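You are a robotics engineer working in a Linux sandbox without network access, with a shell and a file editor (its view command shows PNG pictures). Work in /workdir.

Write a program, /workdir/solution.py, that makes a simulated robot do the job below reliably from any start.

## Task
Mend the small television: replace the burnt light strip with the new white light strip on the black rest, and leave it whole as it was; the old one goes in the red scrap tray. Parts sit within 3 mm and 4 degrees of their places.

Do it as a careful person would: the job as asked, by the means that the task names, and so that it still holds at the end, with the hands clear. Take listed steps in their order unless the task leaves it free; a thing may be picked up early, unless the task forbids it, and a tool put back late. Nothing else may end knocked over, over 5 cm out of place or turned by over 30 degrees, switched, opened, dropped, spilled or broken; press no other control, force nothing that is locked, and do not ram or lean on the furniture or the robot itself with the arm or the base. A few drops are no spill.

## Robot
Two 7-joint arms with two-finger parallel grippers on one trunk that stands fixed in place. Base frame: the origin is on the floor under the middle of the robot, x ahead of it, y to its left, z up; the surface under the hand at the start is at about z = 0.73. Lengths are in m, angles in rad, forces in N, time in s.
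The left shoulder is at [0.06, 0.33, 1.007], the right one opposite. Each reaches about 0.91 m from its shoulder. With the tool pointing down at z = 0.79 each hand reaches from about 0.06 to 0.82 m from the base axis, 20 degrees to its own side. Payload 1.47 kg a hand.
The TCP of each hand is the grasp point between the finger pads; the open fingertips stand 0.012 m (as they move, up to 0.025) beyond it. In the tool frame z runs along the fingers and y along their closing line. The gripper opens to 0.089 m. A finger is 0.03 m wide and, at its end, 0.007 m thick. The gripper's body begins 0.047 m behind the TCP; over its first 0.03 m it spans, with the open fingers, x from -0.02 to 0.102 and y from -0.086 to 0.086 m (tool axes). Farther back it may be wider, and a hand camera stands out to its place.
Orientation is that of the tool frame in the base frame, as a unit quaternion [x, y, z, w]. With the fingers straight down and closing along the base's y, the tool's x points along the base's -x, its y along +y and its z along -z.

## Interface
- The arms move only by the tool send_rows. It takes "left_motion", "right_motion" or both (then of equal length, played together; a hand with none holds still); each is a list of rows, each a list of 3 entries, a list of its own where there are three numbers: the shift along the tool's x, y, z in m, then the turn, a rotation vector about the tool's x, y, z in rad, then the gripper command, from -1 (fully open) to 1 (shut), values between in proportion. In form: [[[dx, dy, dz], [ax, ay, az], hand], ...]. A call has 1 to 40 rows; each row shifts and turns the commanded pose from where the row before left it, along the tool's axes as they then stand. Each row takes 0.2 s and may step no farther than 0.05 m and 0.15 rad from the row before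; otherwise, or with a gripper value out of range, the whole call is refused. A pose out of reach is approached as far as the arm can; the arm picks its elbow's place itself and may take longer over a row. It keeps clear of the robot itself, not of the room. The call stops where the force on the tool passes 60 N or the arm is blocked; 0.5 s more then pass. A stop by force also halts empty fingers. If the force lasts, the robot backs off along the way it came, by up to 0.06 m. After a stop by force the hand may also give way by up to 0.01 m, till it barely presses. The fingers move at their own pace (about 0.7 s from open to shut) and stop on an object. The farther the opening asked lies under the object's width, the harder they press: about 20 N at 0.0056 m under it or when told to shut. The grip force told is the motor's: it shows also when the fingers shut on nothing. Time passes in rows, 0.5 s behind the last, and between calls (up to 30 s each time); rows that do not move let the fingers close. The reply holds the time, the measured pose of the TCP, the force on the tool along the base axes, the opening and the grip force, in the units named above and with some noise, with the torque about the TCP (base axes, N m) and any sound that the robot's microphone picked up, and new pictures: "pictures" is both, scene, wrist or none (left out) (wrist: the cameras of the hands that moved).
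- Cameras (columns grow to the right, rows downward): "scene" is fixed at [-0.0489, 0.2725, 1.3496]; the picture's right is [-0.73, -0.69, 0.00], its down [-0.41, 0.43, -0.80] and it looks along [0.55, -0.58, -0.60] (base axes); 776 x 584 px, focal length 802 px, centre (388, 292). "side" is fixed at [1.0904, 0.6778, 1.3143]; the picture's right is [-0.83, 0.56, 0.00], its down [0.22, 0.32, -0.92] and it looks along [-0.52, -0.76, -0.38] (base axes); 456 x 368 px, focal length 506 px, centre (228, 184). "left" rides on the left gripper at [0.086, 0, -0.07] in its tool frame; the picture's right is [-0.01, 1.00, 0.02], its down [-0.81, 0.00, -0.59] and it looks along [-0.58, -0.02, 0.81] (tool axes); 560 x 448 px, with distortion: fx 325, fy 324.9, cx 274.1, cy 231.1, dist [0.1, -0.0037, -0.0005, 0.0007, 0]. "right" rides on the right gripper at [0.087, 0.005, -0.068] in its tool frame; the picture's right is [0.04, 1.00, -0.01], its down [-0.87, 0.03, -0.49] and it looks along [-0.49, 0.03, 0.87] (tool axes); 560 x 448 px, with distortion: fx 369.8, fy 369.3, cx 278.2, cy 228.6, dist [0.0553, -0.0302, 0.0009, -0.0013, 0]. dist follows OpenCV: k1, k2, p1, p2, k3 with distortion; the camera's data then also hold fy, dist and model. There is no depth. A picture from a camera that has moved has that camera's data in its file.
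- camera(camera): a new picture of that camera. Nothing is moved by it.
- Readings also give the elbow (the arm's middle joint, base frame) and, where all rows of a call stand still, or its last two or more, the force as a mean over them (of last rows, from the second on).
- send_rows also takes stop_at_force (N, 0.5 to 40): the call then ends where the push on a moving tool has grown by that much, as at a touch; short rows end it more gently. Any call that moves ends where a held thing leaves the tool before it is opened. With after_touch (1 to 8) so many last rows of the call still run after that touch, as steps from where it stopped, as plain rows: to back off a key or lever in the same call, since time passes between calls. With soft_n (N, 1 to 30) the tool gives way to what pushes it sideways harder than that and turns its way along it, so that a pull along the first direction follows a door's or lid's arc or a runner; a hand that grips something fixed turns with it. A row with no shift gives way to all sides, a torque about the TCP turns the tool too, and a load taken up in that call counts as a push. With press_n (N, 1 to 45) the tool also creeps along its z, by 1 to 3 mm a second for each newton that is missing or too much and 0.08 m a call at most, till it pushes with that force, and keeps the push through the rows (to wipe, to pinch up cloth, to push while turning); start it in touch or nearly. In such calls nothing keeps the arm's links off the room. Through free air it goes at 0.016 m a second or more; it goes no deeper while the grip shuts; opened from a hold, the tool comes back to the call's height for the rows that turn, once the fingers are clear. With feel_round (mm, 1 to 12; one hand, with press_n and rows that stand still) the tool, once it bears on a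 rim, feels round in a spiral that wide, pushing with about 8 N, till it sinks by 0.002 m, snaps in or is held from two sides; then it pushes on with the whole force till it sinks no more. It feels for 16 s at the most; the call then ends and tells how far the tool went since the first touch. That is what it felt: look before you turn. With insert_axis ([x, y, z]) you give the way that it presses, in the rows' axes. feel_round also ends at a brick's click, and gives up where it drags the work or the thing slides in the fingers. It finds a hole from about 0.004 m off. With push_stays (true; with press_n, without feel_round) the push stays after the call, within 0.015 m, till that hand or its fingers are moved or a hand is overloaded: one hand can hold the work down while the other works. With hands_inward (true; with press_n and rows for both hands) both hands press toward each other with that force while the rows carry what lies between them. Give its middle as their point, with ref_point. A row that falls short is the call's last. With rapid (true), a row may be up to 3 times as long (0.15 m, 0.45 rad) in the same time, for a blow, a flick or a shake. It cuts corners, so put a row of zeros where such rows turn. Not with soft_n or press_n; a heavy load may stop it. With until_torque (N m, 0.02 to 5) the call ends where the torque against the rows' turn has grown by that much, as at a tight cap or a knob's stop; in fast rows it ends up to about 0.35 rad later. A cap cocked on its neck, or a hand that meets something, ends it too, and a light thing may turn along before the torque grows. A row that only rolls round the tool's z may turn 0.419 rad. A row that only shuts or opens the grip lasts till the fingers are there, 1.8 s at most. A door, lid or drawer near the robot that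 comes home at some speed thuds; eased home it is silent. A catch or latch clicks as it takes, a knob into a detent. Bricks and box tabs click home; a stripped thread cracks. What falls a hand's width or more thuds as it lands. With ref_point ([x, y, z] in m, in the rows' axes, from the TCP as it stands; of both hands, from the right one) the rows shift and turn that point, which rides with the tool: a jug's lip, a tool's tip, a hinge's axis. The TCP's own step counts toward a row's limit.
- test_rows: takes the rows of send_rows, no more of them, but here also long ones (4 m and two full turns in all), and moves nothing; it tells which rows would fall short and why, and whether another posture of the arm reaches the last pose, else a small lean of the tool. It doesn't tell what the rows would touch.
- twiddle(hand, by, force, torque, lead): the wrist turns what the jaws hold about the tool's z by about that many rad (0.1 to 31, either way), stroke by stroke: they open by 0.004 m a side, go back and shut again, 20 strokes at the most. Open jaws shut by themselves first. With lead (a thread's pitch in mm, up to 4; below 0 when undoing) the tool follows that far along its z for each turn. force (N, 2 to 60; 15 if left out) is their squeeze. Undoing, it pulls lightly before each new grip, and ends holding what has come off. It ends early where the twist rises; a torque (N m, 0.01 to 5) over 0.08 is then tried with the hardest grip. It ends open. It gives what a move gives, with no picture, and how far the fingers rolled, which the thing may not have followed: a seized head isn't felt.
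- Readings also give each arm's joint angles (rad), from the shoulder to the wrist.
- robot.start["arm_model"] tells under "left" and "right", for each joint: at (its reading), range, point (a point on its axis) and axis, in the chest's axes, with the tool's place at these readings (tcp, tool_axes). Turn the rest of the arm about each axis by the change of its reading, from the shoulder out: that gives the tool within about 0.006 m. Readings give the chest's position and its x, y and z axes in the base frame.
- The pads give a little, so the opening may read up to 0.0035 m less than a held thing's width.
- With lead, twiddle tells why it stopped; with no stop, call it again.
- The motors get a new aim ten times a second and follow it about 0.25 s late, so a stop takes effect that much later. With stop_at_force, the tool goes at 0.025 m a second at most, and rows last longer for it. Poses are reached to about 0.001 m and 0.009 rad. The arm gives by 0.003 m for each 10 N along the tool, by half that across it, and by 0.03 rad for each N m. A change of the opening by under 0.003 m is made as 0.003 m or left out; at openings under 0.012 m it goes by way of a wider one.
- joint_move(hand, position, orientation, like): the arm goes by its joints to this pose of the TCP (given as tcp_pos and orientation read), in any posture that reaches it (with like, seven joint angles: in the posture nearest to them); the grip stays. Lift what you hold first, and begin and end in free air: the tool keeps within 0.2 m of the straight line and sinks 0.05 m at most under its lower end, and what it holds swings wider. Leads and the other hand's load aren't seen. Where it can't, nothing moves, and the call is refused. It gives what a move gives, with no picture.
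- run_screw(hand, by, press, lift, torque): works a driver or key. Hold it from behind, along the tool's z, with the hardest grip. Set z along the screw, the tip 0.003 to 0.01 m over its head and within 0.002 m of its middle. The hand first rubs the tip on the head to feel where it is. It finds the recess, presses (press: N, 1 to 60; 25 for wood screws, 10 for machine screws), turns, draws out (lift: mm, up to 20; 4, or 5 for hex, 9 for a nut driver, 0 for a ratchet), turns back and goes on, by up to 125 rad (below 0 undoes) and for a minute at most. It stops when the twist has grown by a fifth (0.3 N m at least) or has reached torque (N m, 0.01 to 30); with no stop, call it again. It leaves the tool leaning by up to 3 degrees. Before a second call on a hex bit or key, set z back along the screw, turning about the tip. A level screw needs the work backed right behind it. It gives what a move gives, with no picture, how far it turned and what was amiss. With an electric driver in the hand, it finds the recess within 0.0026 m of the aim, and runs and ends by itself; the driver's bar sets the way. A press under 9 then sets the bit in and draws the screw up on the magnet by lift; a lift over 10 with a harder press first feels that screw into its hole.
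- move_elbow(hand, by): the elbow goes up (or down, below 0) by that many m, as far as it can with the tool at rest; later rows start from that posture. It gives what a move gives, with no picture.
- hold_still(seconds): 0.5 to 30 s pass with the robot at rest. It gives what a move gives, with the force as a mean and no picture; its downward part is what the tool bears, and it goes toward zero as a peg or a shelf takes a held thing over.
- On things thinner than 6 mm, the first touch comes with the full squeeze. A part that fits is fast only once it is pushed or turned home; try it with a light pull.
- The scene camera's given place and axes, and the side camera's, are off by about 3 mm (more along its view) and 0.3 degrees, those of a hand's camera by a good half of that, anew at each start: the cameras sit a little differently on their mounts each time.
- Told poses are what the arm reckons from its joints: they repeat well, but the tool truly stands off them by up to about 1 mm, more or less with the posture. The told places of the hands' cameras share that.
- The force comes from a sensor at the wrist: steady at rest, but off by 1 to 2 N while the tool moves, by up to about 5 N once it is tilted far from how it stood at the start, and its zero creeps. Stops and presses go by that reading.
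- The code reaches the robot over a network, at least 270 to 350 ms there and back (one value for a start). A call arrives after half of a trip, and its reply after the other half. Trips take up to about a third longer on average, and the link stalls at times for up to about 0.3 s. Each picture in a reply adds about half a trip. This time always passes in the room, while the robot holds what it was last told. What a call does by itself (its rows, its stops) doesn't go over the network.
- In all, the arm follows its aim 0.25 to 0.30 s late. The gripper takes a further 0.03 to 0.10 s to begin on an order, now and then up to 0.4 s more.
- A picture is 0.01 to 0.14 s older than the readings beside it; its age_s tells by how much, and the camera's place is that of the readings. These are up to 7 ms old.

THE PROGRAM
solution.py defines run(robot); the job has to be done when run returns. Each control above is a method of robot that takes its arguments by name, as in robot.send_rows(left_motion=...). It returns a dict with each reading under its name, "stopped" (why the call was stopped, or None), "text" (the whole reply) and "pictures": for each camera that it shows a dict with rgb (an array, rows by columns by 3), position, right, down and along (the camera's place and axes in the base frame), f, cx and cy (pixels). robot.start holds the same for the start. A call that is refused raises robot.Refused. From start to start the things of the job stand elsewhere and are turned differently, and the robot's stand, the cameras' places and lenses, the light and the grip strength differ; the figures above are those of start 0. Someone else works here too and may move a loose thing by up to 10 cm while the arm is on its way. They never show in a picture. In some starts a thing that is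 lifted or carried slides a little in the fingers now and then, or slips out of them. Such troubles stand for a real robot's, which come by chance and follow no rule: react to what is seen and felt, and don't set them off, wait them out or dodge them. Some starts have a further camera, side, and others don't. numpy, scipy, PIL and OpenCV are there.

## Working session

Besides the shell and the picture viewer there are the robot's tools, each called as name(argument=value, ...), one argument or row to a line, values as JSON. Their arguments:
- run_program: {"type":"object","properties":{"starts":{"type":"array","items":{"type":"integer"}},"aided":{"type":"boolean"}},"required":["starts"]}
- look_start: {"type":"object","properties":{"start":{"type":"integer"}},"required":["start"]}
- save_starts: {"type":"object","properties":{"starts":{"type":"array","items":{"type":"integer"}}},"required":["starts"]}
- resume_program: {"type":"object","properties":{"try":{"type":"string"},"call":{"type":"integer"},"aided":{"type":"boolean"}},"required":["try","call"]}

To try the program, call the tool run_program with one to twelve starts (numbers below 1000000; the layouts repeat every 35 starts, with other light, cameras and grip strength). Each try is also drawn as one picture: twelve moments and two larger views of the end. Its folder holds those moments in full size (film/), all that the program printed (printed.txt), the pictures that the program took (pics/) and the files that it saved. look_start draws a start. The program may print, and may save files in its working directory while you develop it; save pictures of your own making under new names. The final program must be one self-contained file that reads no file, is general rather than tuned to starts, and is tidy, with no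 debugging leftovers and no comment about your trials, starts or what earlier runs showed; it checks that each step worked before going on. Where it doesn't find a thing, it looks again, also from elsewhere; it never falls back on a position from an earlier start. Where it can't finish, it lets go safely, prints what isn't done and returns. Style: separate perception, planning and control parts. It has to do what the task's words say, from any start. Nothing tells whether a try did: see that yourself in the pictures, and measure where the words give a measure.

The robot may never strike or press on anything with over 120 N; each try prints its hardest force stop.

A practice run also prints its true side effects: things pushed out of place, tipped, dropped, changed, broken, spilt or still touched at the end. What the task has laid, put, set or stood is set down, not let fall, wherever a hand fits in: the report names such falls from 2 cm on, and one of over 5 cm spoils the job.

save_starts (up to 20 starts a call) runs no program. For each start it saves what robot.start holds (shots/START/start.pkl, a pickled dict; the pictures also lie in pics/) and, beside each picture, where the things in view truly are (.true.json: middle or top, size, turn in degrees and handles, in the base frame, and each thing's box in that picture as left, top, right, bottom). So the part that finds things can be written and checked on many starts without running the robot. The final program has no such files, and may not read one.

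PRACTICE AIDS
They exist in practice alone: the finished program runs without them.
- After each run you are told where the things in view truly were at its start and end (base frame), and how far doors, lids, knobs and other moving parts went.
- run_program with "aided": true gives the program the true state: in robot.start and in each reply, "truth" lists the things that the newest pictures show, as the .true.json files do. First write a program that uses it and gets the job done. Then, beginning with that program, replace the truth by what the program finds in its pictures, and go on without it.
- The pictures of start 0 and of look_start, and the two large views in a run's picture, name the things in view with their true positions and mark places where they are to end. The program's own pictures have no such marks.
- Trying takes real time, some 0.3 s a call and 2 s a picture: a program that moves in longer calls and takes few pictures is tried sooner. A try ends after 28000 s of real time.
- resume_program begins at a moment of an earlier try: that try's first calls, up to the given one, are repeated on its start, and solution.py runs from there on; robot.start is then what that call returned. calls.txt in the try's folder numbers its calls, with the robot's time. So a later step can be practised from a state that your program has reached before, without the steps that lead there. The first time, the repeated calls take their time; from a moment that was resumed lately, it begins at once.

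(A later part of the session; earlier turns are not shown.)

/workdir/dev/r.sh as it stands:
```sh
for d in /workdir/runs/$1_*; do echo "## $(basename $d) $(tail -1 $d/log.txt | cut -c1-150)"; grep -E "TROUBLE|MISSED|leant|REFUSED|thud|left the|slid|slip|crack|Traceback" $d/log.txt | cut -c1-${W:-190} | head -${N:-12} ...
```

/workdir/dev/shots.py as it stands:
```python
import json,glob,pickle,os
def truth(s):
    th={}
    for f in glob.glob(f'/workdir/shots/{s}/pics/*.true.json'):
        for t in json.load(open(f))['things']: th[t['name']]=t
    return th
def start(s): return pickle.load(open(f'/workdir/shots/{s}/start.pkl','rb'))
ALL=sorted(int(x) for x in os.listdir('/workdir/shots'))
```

```bash
cd /workdir && cat dev/tail.py; cat dev/env.py; cat dev/sub.py; N=30 sh dev/r.sh 053
```

```text
# ----------------------------------------------------------------- development only
import pickle as _pk, time as _time, traceback as _tb
np.set_printoptions(suppress=True, precision=4, linewidth=200)
import builtins as _bi
_LOGF = open('log.txt', 'w')
def print(*a):
    _bi.print(*a, file=_LOGF, flush=True)
    if not str(a[0]).startswith((' ', '==', 'TROUBLE')): _bi.print(*a)
class _Log:
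    def __init__(s, robot, n=0):
        s._r = robot; s.start = robot.start; s.Refused = robot.Refused; s.n = n; s.truth = []; s.t = 0
    def __getattr__(s, name):
        f = getattr(s._r, name)
        def call(**kw):
            try: rep = f(**kw)
            except s.Refused as e:
                print('   REFUSED', name, e); raise
            s.n += 1
            if rep.get('truth') and name == 'camera': s.truth = rep['truth']
            if name != 'camera':
                h = kw.get('hand') or ('left' if 'left_motion' in kw else 'right'); s.t = rep['time_s']
                extra = [l[:150] for l in rep['text'].split('\n') if not l.startswith(('left_', 'right_', 'chest', 'time_s')) and 'joints allow' not in l]
                extra = [('touch' if 'changed by as much' in l else l) for l in extra]
                print('  %d %s %s%s t%.0f p%s F%s w%.4f q3=%.2f q7=%.2f %s' % (s.n, name[:5], h[0], len(kw.get(h + '_motion', [])) or '', rep['time_s'], rep[h + '_tcp_pos'],
                      rep.get(h + '_mean force', rep[h + '_ft_force']), rep[h + '_gripper_width'], rep[h + '_joint angles'][2], rep[h + '_joint angles'][6], extra or ''), *([rep[h + '_ft_torque']] if _STEP == 2 else []))
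                if 'left_motion' in kw and 'right_motion' in kw: print('          r p%s F%s w%.4f' % (rep['right_tcp_pos'], rep.get('right_mean force', rep['right_ft_force']), rep['right_gripper_width']))
            return rep
        return call
class _P(_pk.Pickler):
    def persistent_id(s, o):
        if isinstance(o, _Log): return 'robot'
        if isinstance(o, type) and globals().get(o.__name__) is o and o.__module__ == __name__: return o.__name__
class _U(_pk.Unpickler):
    def persistent_load(s, k): return _L if k == 'robot' else globals()[k]
View.__getstate__ = lambda s: {**s.__dict__, 'rgb': s.rgb.astype(np.uint8), '_channels': {}}
def _setstate(s, d): s.__dict__.update(d); s.rgb = s.rgb.astype(np.float32)
View.__setstate__ = _setstate
def _dump(o, name):
    with open(name, 'wb') as f: _P(f).dump(o)
_look = Worker.look
def _look2(s, camera):
    v = _look(s, camera); v.n = _L.n; print('  %d look %s' % (_L.n, camera))
    b = s.bench
    _dump(dict(view=v, truth=_L.truth, parts=b.placed_parts() if b else []), 'v%03d.pkl' % _L.n); return v
Worker.look = _look2
_TRUE = {'screen': 'silver-framed screen', 'diffuser': 'white diffuser panel', 'case': 'small television case', 'burnt strip': 'burnt light strip',
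         'new strip': 'white light strip', 'post': 'blue support post', 'scrap tray': 'red scrap tray'}
_best = best_sighting
def best_sighting(part, views, guesses, freedom, slack=0.005, leniency=0.0, partly=False):
    s = _best(part, views, guesses, freedom, slack, leniency, partly); ok = s is not None
    if ok and leniency == 1.0: return s
    if not ok and guesses: s = max((fit(part, views, g, freedom, slack) for g in guesses), key=lambda s: s.support * s.share)
    if s:
        mid = apply(s.pose, (0, 0, (part.top + part.bottom) / 2)); err = ''
        ts = [t for t in _L.truth if t['name'] == _TRUE[part.name]]
        if ts:
            t = min(ts, key=lambda t: np.linalg.norm(mid - t['centre']))
            err = 'ERR %s %.1f' % (((mid - t['centre']) * 1000).round(1), (np.degrees(yaw_of(s.pose)) - t['yaw']) % 180 - 90)
        print('     %s %s %s %s size %.4f n%d %.2f moved %s %s' % ('saw' if ok else 'MISSED', part.name, s.pose[:3, 3], np.degrees([yaw_of(s.pose), s.pose[2, 0], s.pose[2, 1]]).round(1),
              s.growth * part.scale, s.support, s.share, ((s.pose[:3, 3] - guesses[0][:3, 3]) * 1000).round(1), err))
    return s if ok else None
_lower = Worker.lower
def _lower2(s, goal):
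    name = s.hold.part.name; r = _lower(s, goal); print('     short %s %.1f' % (name, 1000 * r)); return r
Worker.lower = _lower2
if DROPS:
    _move_held = Worker.move_held
    _rng = None; _plan = None; _cnt = {}
    def _move_held2(s, *poses, step=0.025):
        global _rng, _plan
        if _rng is None:
            _rng = np.random.default_rng(int(abs(s.bench.table) * 1e7))
            _plan = [DROPS[i] for i in _rng.permutation(len(DROPS))[:NDROPS]]; print('DROPS', _plan)
        hand, part, grip = vars(s.hold).values()
        if len(poses) > 2 and _STEP in _plan:
            _plan.remove(_STEP)
            k = int(_rng.integers(2, len(poses) + 1)); print('DROP', part.name, k, len(poses))
            s.make_way(OTHER[hand], s.planner.carry_room(hand, part, grip, list(poses)))
            s.bench.take_from_set(part)
            s.hands.move(hand, *(p @ grip for p in poses[:k]), step=step)
            if isinstance(part, Post):
                tip = raised(poses[k - 1], 0.018) @ grip; tip = turn_about(poses[k - 1][:3, 3] + 0.025 * Z, tip[:3, 1], 0.85 - np.arcsin(tip[2, 0])) @ tip
                if s.planner.posture(hand, tip) is not None and s.planner.has_room(tip, 0.03, 0.002, [part]) and gap_between(s.planner.bodies_at(hand, [tip], 0.03), s.planner.body(OTHER[hand])) > 0.01:
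                    s.hands.move(hand, raised(poses[k - 1], 0.018) @ grip, tip); poses = [tip @ inverse(grip)] * (k + 1); print('DROP tilted')
            s.hands.asked_openings[hand] = open_width(part)
            s.hands.move(hand, *[poses[min(k, len(poses) - 1)] @ grip] * 3, step=step)
            s.hands.readings[hand + '_gripper_width'] = 0.0
            s.check_hold()
        _move_held(s, *poses, step=step)
    Worker.move_held = _move_held2
_run, _steps, _Repair = run, Repair.steps, Repair
def run(robot):
    global _L
    _L = _Log(robot, RESUME[2] if RESUME else 0)
    def steps(s):
        def wrap(i, name, step):
            def go():
                global _STEP; _STEP = i
                print('== step %d %s: call %d t%.0f cpu %.0f' % (i, name, _L.n, _L.t, _time.process_time()))
                if i: _dump(s, 'state%d_%d.pkl' % (i, _L.n))
                if i == STOP: raise SystemExit
                try: step()
                except Trouble as e:
                    print('TROUBLE', name, '->', e); raise
            return name, go
        return [wrap(i, *x) for i, x in enumerate(_steps(s))][RESUME[1] if RESUME else 0:]
    Repair.steps = steps
    if RESUME:
        old = _U(open('/workdir/runs/%s/state%d_%d.pkl' % RESUME, 'rb')).load()
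        Repair.__init__ = lambda s, robot: s.__dict__.update(old.__dict__)
    try: _run(_L)
    except SystemExit: pass
    print('END call %d t%.0f cpu %.0f' % (_L.n, _L.t, _time.process_time()))
import glob as _g,sys,pickle,time
for _f in sorted(_g.glob('/workdir/src/[1-9]*.py')): exec(compile(open(_f).read(),_f,'exec'))
sys.path.insert(0,'/workdir/dev')
import shots
np.set_printoptions(suppress=True,precision=4,linewidth=170)
def tool_of(d,h): return pose_of(Rotation.from_quat(d[h+'_orientation']).as_matrix(),d[h+'_tcp_pos'])
_M={}
def mount(s,h):
    if (s,h) not in _M:
        d=shots.start(s); _M[s,h]=measure_mount_error([d['pictures'][h]],[tool_of(d,h)])[0]
    return _M[s,h]
def oldview(f,h='right',s=0):
    d=pickle.load(open('/workdir/runs/'+f+'.pkl','rb'))
    return View(d['pic'],tool_of(d['read'],h),d['read'][h+'_gripper_width'],mount(s,h))
def draw(v,part,pose,name,k=2):
    im=cv2.resize(v.rgb.astype(np.uint8)[:,:,::-1],None,fx=k,fy=k,interpolation=cv2.INTER_CUBIC)
    e=part.edges(apply(np.linalg.inv(pose),v.eye))
    for p in v.project(apply(pose,e.points)): cv2.circle(im,tuple(np.rint((p+0.5)*k-0.5).astype(int).tolist()),1,(0,0,255),-1)
    cv2.imwrite(name,im)
def rep(tag,s): print(tag,s.pose[:3,3],np.degrees([yaw_of(s.pose),s.pose[2,0],s.pose[2,1]]).round(2),round(s.growth,4),s.support,round(s.share,2))
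class _U(pickle.Unpickler):
    def persistent_load(s,k): return None if k=='robot' else globals()[k]
def _setstate(s,d): s.__dict__.update(d); s.rgb=s.rgb.astype(np.float32)
View.__setstate__=_setstate
def load(f): return _U(open(_g.glob('/workdir/runs/'+f+'*.pkl')[0],'rb')).load()
TRUE={'screen':'silver-framed screen','diffuser':'white diffuser panel','case':'small television case','burnt strip':'burnt light strip','new strip':'white light strip','post':'blue support post','scrap tray':'red scrap tray'}
def part_in(d,name,k=0): return [p for p in d['parts'] if p.name==name][k]
def true_pose(d,part):
    ts=[t for t in d['truth'] if t['name']==TRUE[part.name]]
    if not ts: return None
    t=min(ts,key=lambda t:np.linalg.norm(part.pose[:3,3]-t['centre']))
    return facing(level((*t['centre'][:2],t['centre'][2]-(part.top+part.bottom)/2),np.radians(t['yaw']+90)),part.pose)
def mont(ims,out,cols=3):
    while len(ims)%cols: ims.append(np.zeros_like(ims[0]))
    cv2.imwrite(out,np.vstack([np.hstack(ims[i:i+cols]) for i in range(0,len(ims),cols)]))
def pic(v,part=None,pose=None,k=1):
    im=cv2.resize(v.rgb.astype(np.uint8)[:,:,::-1],None,fx=k,fy=k,interpolation=cv2.INTER_CUBIC)
    if part is not None and pose is not None:
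        e=part.edges(apply(np.linalg.inv(pose),v.eye))
        for p in v.project(apply(pose,e.points)): cv2.circle(im,tuple(np.rint((p+0.5)*k-0.5).astype(int).tolist()),1,(0,255,0),-1)
    return im
def picview(f,s,h=None,opening=0.0149):
    import json
    p=json.load(open('/workdir/runs/'+f+'.json')); p['rgb']=cv2.imread('/workdir/runs/'+f+'.png')[:,:,::-1]
    if h is None: return View(p)
    d=shots.start(s); m=inverse(tool_of(d,h))@View(d['pictures'][h]).camera
    return View(p,View(p).camera@inverse(m),opening,mount(s,h))
def masked(v,part=None,pose=None):
    im=pic(v,part,pose); im[v.open_area==0]=im[v.open_area==0]*np.array([0.6,0.6,1.0]); return im
def sub(f,a,b):
    f='/workdir/'+f
    s=open(f).read(); assert s.count(a)==1,(f,a,s.count(a)); open(f,'w').write(s.replace(a,b))

G='src/10_geometry.py'; V='src/20_view.py'; T='src/30_parts.py'; F='src/35_finding.py'; P='src/40_planning.py'; C='src/50_control.py'; S='src/60_skills.py'; J='src/70_job.py'
def cut(f,a,b,new):
    s=open('/workdir/'+f).read(); i=s.index(a); j=s.index(b,i) if b else len(s); open('/workdir/'+f,'w').write(s[:i]+new+s[j:])
## 053_start710 END call 496 t879 cpu 48
     MISSED screen [ 0.6759 -0.0481  0.7922] [-4.6 -9.2  1.8] size 1.0589 n44 0.53 moved [15.2 -2.9 11.6] ERR [15.5 -1.4  7. ] -1.6
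TROUBLE put back the screen -> the screen doesn't go into its seat
TROUBLE put back the screen -> the screen was stopped on its way
TROUBLE put back the screen -> something lies where the screen is to go
     MISSED diffuser [ 0.6589 -0.0405  0.7705] [-2.4  0.1 -0.5] size 1.0589 n0 0.00 moved [0. 0. 0.] 
     MISSED diffuser [ 0.6001 -0.0887  0.7982] [-86.1  -3.  -14.3] size 1.0589 n48 0.18 moved [-0.  -0.6  0.2] 
TROUBLE put back the screen -> it doesn't click
scr 39.4, scr 5.3, dif 5.3, pos 0.2, pos -0.1, bur 2.8, new 0.0, pos 5.3, pos 4.7, dif 1.6, scr 5.9, scr 23.6, scr 7.5, scr 7.5, scr 17.8, scr 23.2, scr 18.2, scr 22.7, scr 5.5, scr 6.1, scr 0.9, scr 25.7, scr 26.5, scr 8.1, scr 5.2, scr 21.1, scr 5.4, scr 5.7, scr 19.1, scr 22.2, scr 20.6, scr 23.5, scr 6.4, scr 21.5, scr 15.0, scr 1.0, scr 1.0, scr 5.5, scr 0.9, 
## 053_start717 END call 291 t592 cpu 34
     MISSED screen [0.584  0.0579 0.79  ] [-21.9   0.   -0. ] size 0.9941 n53 0.09 moved [4.6 3.5 0. ] 
     MISSED diffuser [ 0.6937 -0.1035  0.7893] [-7.9 -0.   0. ] size 1.0004 n0 0.00 moved [0. 0. 0.] 
     MISSED diffuser [ 0.7036 -0.1615  0.8198] [-11.7   0.2 -11.5] size 1.0004 n29 0.29 moved [-2.8 -3.8 17.4] 
TROUBLE put back the screen -> it doesn't click
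scr 30.7, scr 0.3, dif 0.2, pos 0.4, pos 0.4, bur 1.9, new 0.0, pos 4.7, pos -0.2, dif 0.8, scr 1.0, scr 0.6, scr -0.2, 
## 053_start724 END call 468 t958 cpu 49
TROUBLE find the television -> it can't be measured from here
TROUBLE put back the screen -> the screen was stopped on its way
     MISSED screen [0.5699 0.3871 0.7668] [-57.5   2.2   0.2] size 0.9682 n91 0.33 moved [ 4.8 -1.   2.6] ERR [ 1.2  1.7 12.7] 0.5
TROUBLE put back the screen -> the screen doesn't lie in its seat
     MISSED diffuser [0.6906 0.1871 0.7764] [33.2  0.   0.1] size 0.9682 n0 0.00 moved [0. 0. 0.] 
     MISSED diffuser [0.7555 0.1639 0.8209] [36.2 15.1 -0.2] size 0.9682 n52 0.25 moved [-1.1 -2.6 -1.6] 
TROUBLE put back the screen -> it doesn't click
     MISSED screen [0.7004 0.1808 0.8144] [31.2  0.9 -2.6] size 0.9682 n112 0.69 moved [ 4.2 -7.8  2.9] ERR [ 4.  -9.6 10.4] -0.8
TROUBLE put back the screen -> the screen was stopped on its way
     MISSED screen [0.5676 0.3844 0.774 ] [-52.5  -1.4   0.1] size 0.9682 n16 0.09 moved [ 1.4 -1.7 -0.4] ERR [-12.6   4.7  19.9] 5.5
     MISSED screen [0.6933 0.1868 0.8148] [32.8  0.1  0.3] size 0.9682 n70 0.62 moved [ 0.4 -0.1  1.2] ERR [-1.7 -1.1  1.8] 0.8
     MISSED screen [0.7022 0.1927 0.7899] [32.9  0.2  0.5] size 0.9682 n72 0.61 moved [ 3.4  2.2 -9.8] ERR [  7.2   4.8 -23.1] 0.9
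     MISSED screen [0.6925 0.1867 0.8116] [32.8  0.1  0.1] size 0.9682 n68 0.62 moved [-0.3  0.2  1. ] ERR [-2.5 -2.3  2.6] 0.8
     MISSED screen [0.697  0.1897 0.8006] [32.8 -0.9  0.4] size 0.9682 n71 0.62 moved [ 3.3  2.2 -9.8] ERR [ 1.8  0.7 -8.4] 0.8
     MISSED screen [0.692  0.1862 0.7882] [33.1  0.3 -0.2] size 0.9682 n69 0.60 moved [-0.8 -0.6  1.1] ERR [-1.9 -1.9  2.1] 0.1
     MISSED screen [0.6917 0.1859 0.7885] [33.1  0.5 -0.5] size 0.9682 n69 0.60 moved [-0.5 -0.4  1.1] ERR [-2.2 -2.1  2.5] 0.1
     MISSED screen [0.692  0.1862 0.7882] [33.1  0.3 -0.2] size 0.9682 n69 0.60 moved [-0.8 -0.6  1.1] ERR [-1.9 -1.9  2.1] 0.1
     MISSED screen [0.6917 0.1859 0.7885] [33.1  0.5 -0.5] size 0.9682 n69 0.60 moved [-0.5 -0.4  1.1] ERR [-2.2 -2.1  2.5] 0.1
TROUBLE put back the screen -> the screen doesn't show where it should be
scr 37.2, scr 0.0, dif -0.3, pos -0.3, pos 0.1, bur -0.0, new 0.2, pos 6.5, pos 6.4, pos 6.5, pos 6.6, pos 6.5, pos 6.6, pos 6.9, pos 6.6, pos 6.9, pos 6.1, pos 6.5, pos 6.7, pos 6.7, pos 6.8, pos 6.8, pos 7.1, pos 6.8, pos 7.1, pos 7.1, pos 7.0, pos 6.8, pos 6.3, dif -0.8, scr 22.2, scr 23.9, scr 23.9, scr 24.2, scr 23.8, scr 23.8, scr 9.4, scr 0.7, scr -0.5, scr 20.1, scr 17.6, scr -1.9, 
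## 053_start725 END call 270 t530 cpu 40
     MISSED screen [0.5679 0.1525 0.79  ] [11. -0. -0.] size 0.8911 n84 0.58 moved [1.  0.6 0. ] 
     MISSED diffuser [0.5561 0.1253 0.7841] [10.8  0.2 -0.1] size 1.0568 n0 0.00 moved [0. 0. 0.] 
     MISSED diffuser [0.6273 0.1325 0.7548] [68.9 -4.9 14.2] size 1.0568 n48 0.59 moved [ 0.6 -1.4  0.7] 
TROUBLE put back the screen -> it doesn't click
scr 35.4, scr 3.8, dif 1.7, pos -0.4, pos 0.2, bur 1.3, new -0.6, pos 3.7, pos 2.9, dif 0.4, scr 2.0, scr 1.4, scr 1.0, 
## 053_start732 END call 688 t1557 cpu 182
     MISSED screen [ 0.4674 -0.0901  0.79  ] [-27.4   0.    0. ] size 0.8817 n76 0.16 moved [0.5 3.  0. ] 
  28 send_ l5 t66 p[0.6042, -0.2958, 0.7638] F[-4.19, 3.47, 3.46] w0.0000 q3=0.16 q7=-0.87 ['stopped in row 5 (right hand): the held thing left the tool; the commanded pose is now the measur
TROUBLE take off the screen -> its catch doesn't let go
  61 send_ l5 t136 p[0.6088, -0.3039, 0.761] F[-4.23, 3.78, 3.99] w0.0000 q3=0.28 q7=-0.57 ['stopped in row 5 (right hand): the held thing left the tool; the commanded pose is now the measur
TROUBLE take off the screen -> its catch doesn't let go
  92 send_ l5 t202 p[0.6131, -0.3102, 0.7645] F[-1.86, 1.37, 1.98] w0.0000 q3=0.31 q7=-0.70 ['stopped in row 5 (right hand): the held thing left the tool; the commanded pose is now the measu
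TROUBLE take off the screen -> its catch doesn't let go
  125 send_ l5 t275 p[0.6193, -0.3184, 0.7613] F[0.1, -0.06, 0.69] w0.0000 q3=0.36 q7=-0.85 ['stopped in row 4 (right hand): the held thing left the tool; the commanded pose is now the measu
TROUBLE take off the screen -> its catch doesn't let go
  158 send_ l5 t348 p[0.6215, -0.3228, 0.7602] F[-3.78, 2.9, 3.19] w0.0000 q3=-0.04 q7=-1.47 ['stopped in row 5 (right hand): the held thing left the tool; the commanded pose is now the meas
TROUBLE take off the screen -> its catch doesn't let go
  295 send_ r19 t629 p[0.5522, -0.1886, 0.7868] F[-0.6, 0.9, 0.1] w0.0000 q3=-0.02 q7=2.39 ['stopped in row 6 (right hand): the held thing left the tool; the commanded pose is now the measur
TROUBLE fit the new strip -> the new strip isn't between the fingers
     MISSED diffuser [ 0.6113 -0.4868  0.8157] [-47.4  -0.4   0.1] size 0.9925 n31 1.00 moved [-0.4 -1.  -0. ] ERR [ 0.2 -0.7  3.2] -0.4
     MISSED diffuser [ 0.6159 -0.4913  0.7645] [-48.   -0.3  -0.8] size 0.9925 n55 0.50 moved [-0.1  0.3  0.6] ERR [  4.8  -5.4 -47.9] -1.0
     MISSED diffuser [ 0.6113 -0.4868  0.8157] [-47.4  -0.4   0.1] size 0.9925 n31 1.00 moved [-0.4 -1.  -0. ] ERR [ 0.2 -0.7  3.2] -0.4
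     MISSED diffuser [ 0.6159 -0.4913  0.7645] [-48.   -0.3  -0.8] size 0.9925 n55 0.50 moved [-0.1  0.3  0.6] ERR [  4.8  -5.4 -47.9] -1.0
TROUBLE put back the diffuser -> the diffuser doesn't show where it should be
     MISSED diffuser [ 0.611  -0.4858  0.8151] [-47.1  -0.3   0.1] size 0.9925 n30 1.00 moved [-0.3 -0.6 -0. ] ERR [-0.1 -0.7  3.7] -0.1
     MISSED diffuser [ 0.6151 -0.4889  0.7687] [-46.6  -0.    1.4] size 0.9925 n48 0.61 moved [ 0.6 -0.5 -0.6] ERR [  4.3  -3.7 -42.7] 0.4
     MISSED diffuser [ 0.611  -0.4858  0.8151] [-47.1  -0.3   0.1] size 0.9925 n30 1.00 moved [-0.3 -0.6 -0. ] ERR [-0.1 -0.7  3.7] -0.1
     MISSED diffuser [ 0.6151 -0.4889  0.7687] [-46.6  -0.    1.4] size 0.9925 n48 0.61 moved [ 0.6 -0.5 -0.6] ERR [  4.3  -3.7 -42.7] 0.4
TROUBLE put back the diffuser -> the diffuser doesn't show where it should be
     MISSED diffuser [ 0.61   -0.487   0.8139] [-47.5  -0.1   0.2] size 0.9925 n39 1.00 moved [-1.7 -0.5 -0.3] ERR [-1.   0.1  0.5] -0.5
     MISSED diffuser [ 0.6113 -0.4867  0.7774] [-47.4  -0.   -0. ] size 0.9925 n0 0.00 moved [0. 0. 0.] ERR [ 27.3 -30.7 -13. ] -0.4
     MISSED diffuser [ 0.639  -0.4808  0.7565] [41.1  0.   0. ] size 0.9925 n0 0.00 moved [0. 0. 0.] ERR [ 55.  -24.8 -33.9] 88.1
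     MISSED diffuser [ 0.6113 -0.4867  0.7774] [-47.4  -0.   -0. ] size 0.9925 n0 0.00 moved [0. 0. 0.] ERR [ 27.3 -30.7 -13. ] -0.4
     MISSED diffuser [ 0.639  -0.4808  0.7565] [41.1  0.   0. ] size 0.9925 n0 0.00 moved [0. 0. 0.] ERR [ 55.  -24.8 -33.9] 88.1
TROUBLE put back the diffuser -> the diffuser doesn't show where it should be
     MISSED diffuser [ 0.6161 -0.4893  0.7874] [-47.1  -2.   -0.6] size 0.9925 n148 0.36 moved [ 4.8 -2.6 10. ] ERR [ 31.9 -33.2  -3. ] -0.1
scr 38.5, scr 0.4, dif 1.0, pos 0.2, pos 0.5, bur 0.3, new 0.9, pos 4.6, pos 5.0, dif 0.2, dif 0.3, dif -6.4, dif 1.1, dif 1.5, scr -0.1, scr 0.2, scr 19.2, scr 65.1, 
## 053_start734 END call 247 t571 cpu 70
     MISSED new strip [0.4514 0.072  0.7368] [11.   0.2 -0.2] size 1.0501 n570 0.56 moved [-0.  0. -0.] ERR [ 0.3 -2.   1.8] -0.0
     MISSED new strip [0.4497 0.0827 0.7321] [11.2  1.6  0.1] size 1.0501 n103 0.39 moved [ 5.1  2.5 -2. ] ERR [-1.4  8.7 -2.9] 0.2
TROUBLE press on the first post -> the post doesn't click
     MISSED post [0.6207 0.1072 0.7315] [12.5 -0.2  0.2] size 1.0501 n21 0.46 moved [ 9.6 -6.4 -0.1] ERR [-4.3  2.2  0.1] 42.5
     MISSED post [0.6206 0.1072 0.731 ] [12.5  0.  -0. ] size 1.0501 n19 0.42 moved [-0.   0.1  0. ] ERR [-4.4  2.2 -0.3] 42.5
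     MISSED post [0.6112 0.1136 0.7315] [12.5 -0.2  0.2] size 1.0501 n0 0.00 moved [0. 0. 0.] ERR [-13.8   8.6   0.2] 42.5
     MISSED post [0.6243 0.105  0.731 ] [12.5 -0.  -0. ] size 1.0501 n22 0.50 moved [ 0.  0. -0.] ERR [-0.7 -0.  -0.3] 42.5
TROUBLE press on the first post -> the post doesn't click
TROUBLE press on the first post -> no hand can stand the post up again
TROUBLE press on the first post -> no hand can stand the post up again
TROUBLE press on the first post -> no hand can stand the post up again
TROUBLE press on the first post -> no hand can stand the post up again
TROUBLE press on the first post -> no hand can stand the post up again
TROUBLE press on the first post -> no hand can stand the post up again
scr 35.5, scr 2.1, dif 1.6, pos 0.3, pos -0.4, bur 2.3, new 0.1, pos 6.1, pos -2.9, pos 6.9, pos 6.8, pos 6.9, pos 7.1, pos 7.3, pos 7.0, pos 7.0, pos 7.5, pos 6.6, pos 6.8, pos 6.6, pos -3.4, 
```

```bash
cd /workdir && awk '/== step 12/{f=1} f' runs/053_start710/log.txt | cut -c1-175 | head -150
```

```text
== step 12 put back the screen: call 191 t390 cpu 29
  192 send_ l1 t391 p[0.5805, -0.043, 0.8611] F[0.1, 0.2, -0.3] w0.0319 q3=0.16 q7=-0.93 
  193 send_ l2 t393 p[0.5805, -0.043, 0.861] F[0.06, 0.21, -0.18] w0.0367 q3=0.16 q7=-0.93 
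  194 joint l t395 p[0.545, 0.2877, 0.8602] F[0.3, 0.0, -0.4] w0.0367 q3=0.01 q7=-1.54 
  195 send_ l2 t396 p[0.5453, 0.287, 0.8245] F[0.6, 0.2, -0.2] w0.0367 q3=0.01 q7=-1.54 
  196 joint r t401 p[0.5364, -0.1919, 1.2138] F[0.5, -1.2, 1.1] w0.0288 q3=-0.00 q7=-0.81 
  197 look right
     saw diffuser [ 0.6621 -0.0437  0.7696] [-2.7  0.2 -0.2] size 1.0589 n259 1.00 moved [ 1.9 -0.8  2.1] ERR [ 2.2  1.3 -4.4] 0.3
  198 look left
     saw screen [0.628  0.2866 0.7492] [-3.  -0.4  0. ] size 1.0589 n109 0.92 moved [1.6 3.6 2.1] ERR [ 0.9  1.6 -3.2] 0.0
  199 send_ l2 t403 p[0.5472, 0.2915, 0.7846] F[0.3, 0.1, -0.4] w0.0367 q3=0.01 q7=-1.55 
  200 send_ l16 t407 p[0.5474, 0.2909, 0.7677] F[0.4, 0.2, -0.1] w0.0367 q3=0.01 q7=-1.54 ['touch']
  201 send_ l1 t408 p[0.5472, 0.2909, 0.7686] F[0.2, 0.4, -0.6] w0.0367 q3=0.01 q7=-1.54 
  202 send_ l2 t409 p[0.5472, 0.2909, 0.7687] F[0.13, 0.17, -0.08] w0.0145 q3=0.01 q7=-1.53 
  203 send_ l18 t414 p[0.581, -0.0405, 0.8414] F[0.0, 0.3, -3.9] w0.0145 q3=0.16 q7=-0.94 
  204 look right
     saw screen [ 0.6627 -0.0439  0.8236] [-2.9 -0.8 -0.4] size 1.0589 n111 0.89 moved [ 0.5  0.2 -1.5] ERR [ 1.5  2.  -1.8] 0.1
  205 send_ l3 t416 p[0.5795, -0.041, 0.8235] F[0.2, 0.1, -3.7] w0.0145 q3=0.15 q7=-0.91 
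  206 look right
     saw screen [ 0.6625 -0.0439  0.8059] [-2.5 -0.4  0.2] size 1.0589 n114 0.89 moved [ 0.7 -0.2 -1.2] ERR [ 2.4  1.2 -2.4] -0.5
  207 send_ l1 t417 p[0.5791, -0.0405, 0.821] F[0.2, 0.0, -3.6] w0.0145 q3=0.15 q7=-0.91 
  208 look right
     saw screen [ 0.662  -0.0435  0.8027] [-2.4 -0.7  0.3] size 1.0589 n113 0.88 moved [-0.1 -0.  -1.2] ERR [ 2.9  1.6 -3.7] -0.4
  209 send_ l1 t419 p[0.5788, -0.0402, 0.8206] F[0.0, 0.3, -4.0] w0.0145 q3=0.15 q7=-0.90 
  210 send_ l19 t422 p[0.5787, -0.0403, 0.8045] F[0.0, -0.1, -3.3] w0.0145 q3=0.15 q7=-0.90 ['touch']
     short screen 5.9
  211 send_ l5 t424 p[0.5793, -0.0407, 0.8208] F[0.0, 0.3, -4.1] w0.0145 q3=0.15 q7=-0.90 
  212 send_ l1 t425 p[0.5812, -0.0403, 0.8245] F[-0.2, 0.3, -4.0] w0.0145 q3=0.15 q7=-0.92 
  213 look right
     saw screen [ 0.6644 -0.0438  0.8082] [-3.   0.2 -0.1] size 1.0589 n115 0.88 moved [0.2 0.2 0.6] ERR [ 2.5  1.1 -3.2] 0.0
  214 send_ l1 t427 p[0.5811, -0.0401, 0.8211] F[0.1, 0.6, -3.1] w0.0145 q3=0.15 q7=-0.91 
  215 look right
     saw screen [ 0.6641 -0.0444  0.8048] [-3.  -0.1 -0.1] size 1.0589 n117 0.88 moved [-0.1 -0.8  0.4] ERR [ 2.1  1.6 -2.6] 0.0
  216 send_ l1 t428 p[0.5815, -0.0405, 0.8211] F[-0.4, 0.0, -1.4] w0.0145 q3=0.15 q7=-0.91 
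  217 send_ l20 t430 p[0.5812, -0.0401, 0.8211] F[0.1, 0.4, -1.9] w0.0145 q3=0.15 q7=-0.91 ['touch']
     short screen 23.6
  218 send_ l2 t431 p[0.5813, -0.0401, 0.825] F[0.3, 0.2, -3.8] w0.0145 q3=0.15 q7=-0.90 
  219 send_ l1 t432 p[0.5769, -0.0396, 0.8233] F[0.1, 0.4, -4.0] w0.0145 q3=0.15 q7=-0.90 
  220 look right
     saw screen [ 0.6603 -0.0424  0.8071] [-2.5 -0.2  0. ] size 1.0589 n117 0.90 moved [ 0.2  1.  -0. ] ERR [ 2.2  1.6 -2.3] -0.5
  221 send_ l1 t434 p[0.5765, -0.0405, 0.8202] F[0.0, 0.4, -3.6] w0.0145 q3=0.15 q7=-0.90 
  222 look right
     saw screen [ 0.659  -0.0436  0.8046] [-2.6  0.1 -0.3] size 1.0589 n118 0.89 moved [-1.  -0.2  0.5] ERR [ 1.   1.3 -1.7] -0.6
  223 send_ l1 t436 p[0.5776, -0.0413, 0.8188] F[0.2, 0.4, -4.0] w0.0145 q3=0.15 q7=-0.90 
  224 send_ l19 t439 p[0.578, -0.0405, 0.8044] F[0.5, 0.2, -2.7] w0.0145 q3=0.15 q7=-0.89 ['touch']
     short screen 7.5
  225 send_ l4 t440 p[0.5785, -0.0404, 0.8205] F[0.2, 0.4, -4.0] w0.0145 q3=0.15 q7=-0.90 
  226 send_ l1 t442 p[0.58, -0.0383, 0.8222] F[0.2, 0.3, -3.5] w0.0145 q3=0.15 q7=-0.90 
  227 look right
     saw screen [ 0.6628 -0.0414  0.8057] [-2.6 -0.4  0.2] size 1.0589 n117 0.88 moved [ 0.5  0.1 -1.2] ERR [ 1.7  1.7 -1.6] -0.6
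  228 send_ l1 t443 p[0.5792, -0.0389, 0.8204] F[-0.1, -0.4, -3.9] w0.0145 q3=0.15 q7=-0.90 
  229 look right
     saw screen [ 0.6625 -0.0418  0.8048] [-2.7  0.1  0. ] size 1.0589 n119 0.90 moved [0.3 0.1 0.2] ERR [ 1.6  1.2 -1.5] 0.3
  230 send_ l1 t445 p[0.5792, -0.0389, 0.8196] F[0.1, -0.6, -2.8] w0.0145 q3=0.15 q7=-0.90 
  231 send_ l19 t448 p[0.5784, -0.039, 0.8044] F[-0.4, -0.6, -1.6] w0.0145 q3=0.15 q7=-0.89 ['touch']
     short screen 7.5
  232 send_ l4 t450 p[0.5785, -0.0381, 0.8202] F[0.5, 0.3, -3.7] w0.0145 q3=0.15 q7=-0.89 
  233 send_ l1 t451 p[0.5784, -0.043, 0.8229] F[0.9, -0.1, -3.8] w0.0145 q3=0.15 q7=-0.89 
  234 look right
     saw screen [ 0.6614 -0.0461  0.8078] [-2.8  0.2 -0. ] size 1.0589 n117 0.90 moved [-0.5 -0.2  0.6] ERR [ 1.5  1.9 -1.5] 0.2
  235 send_ l1 t452 p[0.5793, -0.0423, 0.8193] F[0.1, 0.2, -3.6] w0.0145 q3=0.15 q7=-0.89 
  236 look right
     saw screen [ 0.6622 -0.0461  0.8037] [-2.9 -0.2  0.3] size 1.0589 n117 0.88 moved [ 0.1 -0.6 -0.5] ERR [ 2.2  1.9 -1.7] 0.1
  237 send_ l1 t454 p[0.579, -0.043, 0.8197] F[0.4, -0.3, -0.5] w0.0145 q3=0.15 q7=-0.89 
  238 send_ l20 t456 p[0.5787, -0.0411, 0.8144] F[0.4, 0.3, -4.2] w0.0145 q3=0.15 q7=-0.88 ['touch']
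     short screen 17.8
  239 send_ l2 t457 p[0.5788, -0.0422, 0.8216] F[0.3, 0.3, -4.0] w0.0145 q3=0.15 q7=-0.89 
  240 send_ l1 t458 p[0.5816, -0.0384, 0.8231] F[0.2, 0.2, -3.7] w0.0145 q3=0.15 q7=-0.90 
  241 look right
     saw screen [ 0.6641 -0.0416  0.8059] [-2.6 -0.7  0.3] size 1.0589 n116 0.88 moved [-0.3  0.2 -1.5] ERR [ 1.9  1.5 -1.5] -0.6
  242 send_ l1 t460 p[0.5817, -0.0386, 0.8222] F[-0.2, 0.6, -2.1] w0.0145 q3=0.15 q7=-0.90 
  243 look right
     saw screen [ 0.6655 -0.0417  0.8044] [-2.5 -0.3  0.2] size 1.0589 n119 0.89 moved [ 1.2  0.2 -0.6] ERR [ 2.4  1.4 -2.9] -0.5
  244 send_ l1 t462 p[0.5802, -0.0383, 0.821] F[-0.9, 0.1, -3.2] w0.0145 q3=0.15 q7=-0.89 
  245 send_ l19 t464 p[0.5806, -0.038, 0.8215] F[0.3, 0.4, -3.1] w0.0145 q3=0.15 q7=-0.89 ['touch']
     short screen 23.2
  246 send_ l2 t465 p[0.5807, -0.0384, 0.8247] F[0.3, 0.3, -3.9] w0.0145 q3=0.15 q7=-0.89 
  247 send_ l1 t467 p[0.5763, -0.0419, 0.8237] F[0.3, 0.7, -3.7] w0.0145 q3=0.16 q7=-0.89 
  248 look right
     saw screen [ 0.659  -0.0457  0.8071] [-3.   0.1 -0.2] size 1.0589 n119 0.89 moved [-1.1 -0.   0.4] ERR [ 2.   1.3 -2.2] -0.0
  249 send_ l1 t468 p[0.5773, -0.0421, 0.8206] F[0.2, 0.1, -3.8] w0.0145 q3=0.15 q7=-0.88 
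  250 look right
     saw screen [ 0.6605 -0.045   0.8037] [-2.5 -0.2  0.1] size 1.0589 n119 0.89 moved [ 0.5  0.3 -0.4] ERR [ 1.4  1.  -2.7] -0.5
  251 send_ l1 t470 p[0.5761, -0.0425, 0.8196] F[0.2, 0.3, -3.2] w0.0145 q3=0.15 q7=-0.88 
  252 send_ l19 t472 p[0.5761, -0.0415, 0.816] F[0.0, 1.2, -3.6] w0.0145 q3=0.15 q7=-0.87 ['touch']
     short screen 18.2
  253 send_ l2 t473 p[0.5761, -0.0425, 0.8222] F[0.0, 0.0, -3.7] w0.0145 q3=0.16 q7=-0.89 
  254 send_ l1 t474 p[0.5811, -0.0422, 0.824] F[0.5, 1.1, -3.7] w0.0145 q3=0.16 q7=-0.89 
  255 look right
     saw screen [ 0.664  -0.046   0.8085] [-2.9  0.4  0.1] size 1.0589 n119 0.89 moved [-0.2 -0.4  1.2] ERR [ 1.1  1.  -1.8] 0.1
  256 send_ l1 t476 p[0.5806, -0.0424, 0.8217] F[0.2, 0.0, -3.2] w0.0145 q3=0.16 q7=-0.89 
  257 look right
     saw screen [ 0.6645 -0.0455  0.8039] [-2.3 -0.3 -0. ] size 1.0589 n119 0.90 moved [ 0.7  0.2 -1.4] ERR [ 2.4  1.5 -2.5] -0.3
  258 send_ l1 t477 p[0.5808, -0.0426, 0.8215] F[0.6, 0.2, -1.8] w0.0145 q3=0.16 q7=-0.89 
  259 send_ l19 t479 p[0.5804, -0.0429, 0.8212] F[0.4, 0.4, -1.6] w0.0145 q3=0.16 q7=-0.89 ['touch']
     short screen 22.7
  260 send_ l2 t480 p[0.5803, -0.0425, 0.8247] F[0.4, -0.1, -3.6] w0.0145 q3=0.16 q7=-0.89 
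  261 send_ l1 t481 p[0.5765, -0.0381, 0.8248] F[0.2, 0.1, -4.0] w0.0145 q3=0.16 q7=-0.89 
  262 look right
     saw screen [ 0.6596 -0.0417  0.8071] [-2.8 -0.2  0.2] size 1.0589 n120 0.89 moved [-0.8 -0.  -0.2] ERR [ 1.5  1.3 -2.3] 0.2
  263 send_ l1 t483 p[0.5773, -0.0378, 0.8221] F[0.2, -0.1, -4.0] w0.0145 q3=0.16 q7=-0.89 
  264 look right
     saw screen [ 0.6607 -0.0414  0.8047] [-2.8 -0.1 -0. ] size 1.0589 n120 0.89 moved [0.4 0.1 0.3] ERR [ 1.6  1.6 -2.7] 0.2
  265 send_ l1 t484 p[0.5767, -0.0379, 0.8201] F[0.3, -0.1, -3.9] w0.0145 q3=0.16 q7=-0.89 
  266 send_ l19 t488 p[0.5768, -0.0387, 0.8041] F[1.5, -0.2, -1.7] w0.0145 q3=0.16 q7=-0.88 ['touch']
     short screen 5.5
  267 send_ l5 t490 p[0.577, -0.038, 0.8212] F[0.2, 0.3, -3.8] w0.0145 q3=0.16 q7=-0.88 
  268 send_ l1 t491 p[0.5783, -0.0406, 0.824] F[0.2, 0.2, -3.9] w0.0145 q3=0.16 q7=-0.89 
  269 look right
     saw screen [ 0.6625 -0.0441  0.8063] [-2.8 -0.3  0.2] size 1.0589 n120 0.89 moved [ 0.6 -0.1 -0.7] ERR [ 2.4  2.  -3. ] 0.2
  270 send_ l1 t492 p[0.5779, -0.0401, 0.8218] F[0.4, 0.4, -3.3] w0.0145 q3=0.16 q7=-0.89 
  271 look right
     saw screen [ 0.6614 -0.0438  0.8052] [-2.9  0.2 -0.2] size 1.0589 n121 0.89 moved [-0.7 -0.1  0.8] ERR [ 1.5  1.2 -2.2] 0.1
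  272 send_ l1 t494 p[0.5784, -0.0411, 0.8202] F[0.2, 0.1, -3.7] w0.0145 q3=0.16 q7=-0.88 
  273 send_ l19 t498 p[0.5778, -0.0402, 0.8042] F[0.0, 0.2, -2.4] w0.0145 q3=0.16 q7=-0.87 ['touch']
     short screen 6.1
  274 send_ l5 t500 p[0.5781, -0.0405, 0.8208] F[0.3, 0.4, -4.1] w0.0145 q3=0.16 q7=-0.88 
  275 send_ l18 t504 p[0.5453, 0.2914, 0.8022] F[0.9, 0.3, -3.9] w0.0145 q3=0.08 q7=-1.51 
  276 send_ l1 t505 p[0.5455, 0.29, 0.8032] F[0.1, 0.3, -3.9] w0.0145 q3=0.08 q7=-1.51 
  277 send_ l27 t511 p[0.5449, 0.2905, 0.7698] F[0.1, 0.2, -3.2] w0.0145 q3=0.07 q7=-1.50 ['touch']
     short screen 0.9
  278 send_ l2 t512 p[0.5449, 0.2906, 0.7699] F[0.32, 0.24, -0.96] w0.0367 q3=0.07 q7=-1.50 
  279 send_ l3 t514 p[0.5445, 0.2896, 0.8303] F[0.2, 0.2, -0.6] w0.0367 q3=0.09 q7=-1.52 
  280 look left
     saw screen [0.627  0.2881 0.7493] [-3.1 -0.  -0.3] size 1.0589 n120 0.90 moved [-1.2  1.5 -2. ] ERR [ 1.   3.  -3.1] -0.1
TROUBLE put back the screen -> the screen doesn't go into its seat
Couldn't put back the screen: the screen doesn't go into its seat.
  281 send_ l9 t517 p[0.3576, 0.3559, 1.0558] F[0.4, 0.1, -0.8] w0.0367 q3=-0.01 q7=-1.56 
  282 send_ r10 t520 p[0.3583, -0.3035, 1.0567] F[1.0, -0.2, 0.5] w0.0288 q3=-0.06 q7=-1.54 
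== step 12 put back the screen: call 282 t520 cpu 32
  283 send_ l9 t523 p[0.5461, 0.2928, 0.8259] F[0.0, 0.0, -0.4] w0.0367 q3=0.07 q7=-1.53 
  284 joint r t528 p[0.5565, -0.2623, 1.037] F[0.2, -0.6, 0.6] w0.0288 q3=0.03 q7=1.68 
  285 look right
     saw diffuser [ 0.6626 -0.0414  0.7693] [-2.5  0.1 -0.4] size 1.0589 n243 1.00 moved [ 0.5  2.2 -0.3] ERR [ 2.7  3.5 -4.7] -0.5
  286 look left
     saw screen [0.6269 0.2859 0.7497] [-3.1 -0.5 -0.1] size 1.0589 n111 0.95 moved [-0.1 -2.2  0.4] ERR [ 0.8  0.9 -2.7] -0.1
  287 send_ l2 t530 p[0.5463, 0.2908, 0.7855] F[0.1, 0.5, -0.5] w0.0367 q3=0.06 q7=-1.52 
  288 send_ l17 t534 p[0.5459, 0.2905, 0.7678] F[0.2, 0.3, 0.3] w0.0367 q3=0.06 q7=-1.52 ['touch']
  289 send_ l1 t535 p[0.5459, 0.2904, 0.7687] F[0.3, 0.3, -0.6] w0.0367 q3=0.06 q7=-1.52 
  290 send_ l2 t537 p[0.5458, 0.2905, 0.7687] F[-0.09, 0.15, -0.14] w0.0145 q3=0.06 q7=-1.51 
  291 send_ l18 t541 p[0.5826, -0.0379, 0.8426] F[0.4, 0.2, -3.7] w0.0145 q3=0.20 q7=-0.92 
  292 look right
     saw screen [ 0.6627 -0.0392  0.8259] [-1.9 -0.4  0.6] size 1.0589 n150 0.86 moved [-0.6  2.2  0.1] ERR [ 0.6  3.  -0.5] 0.1
  293 send_ l3 t543 p[0.5825, -0.0388, 0.8225] F[0.0, 0.5, -3.8] w0.0145 q3=0.20 q7=-0.92 
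  294 look right
     saw screen [ 0.6629 -0.0423  0.8076] [-2.3 -0.4  0.3] size 1.0589 n137 0.80 moved [ 0.2 -1.   1. ] ERR [-0.2  2.8  0.3] 0.7
  295 send_ l1 t545 p[0.5824, -0.0382, 0.8209] F[0.2, 0.0, 0.7] w0.0145 q3=0.20 q7=-0.92 
  296 look right
     saw screen [ 0.6625 -0.042   0.8058] [-2.3 -0.6  0.6] size 1.0589 n138 0.81 moved [-0.2 -0.4  0.4] ERR [-0.6  2.2  0.4] 0.7
  297 send_ l1 t547 p[0.5821, -0.0381, 0.8209] F[-0.2, -1.3, 4.4] w0.0145 q3=0.20 q7=-0.92 
```

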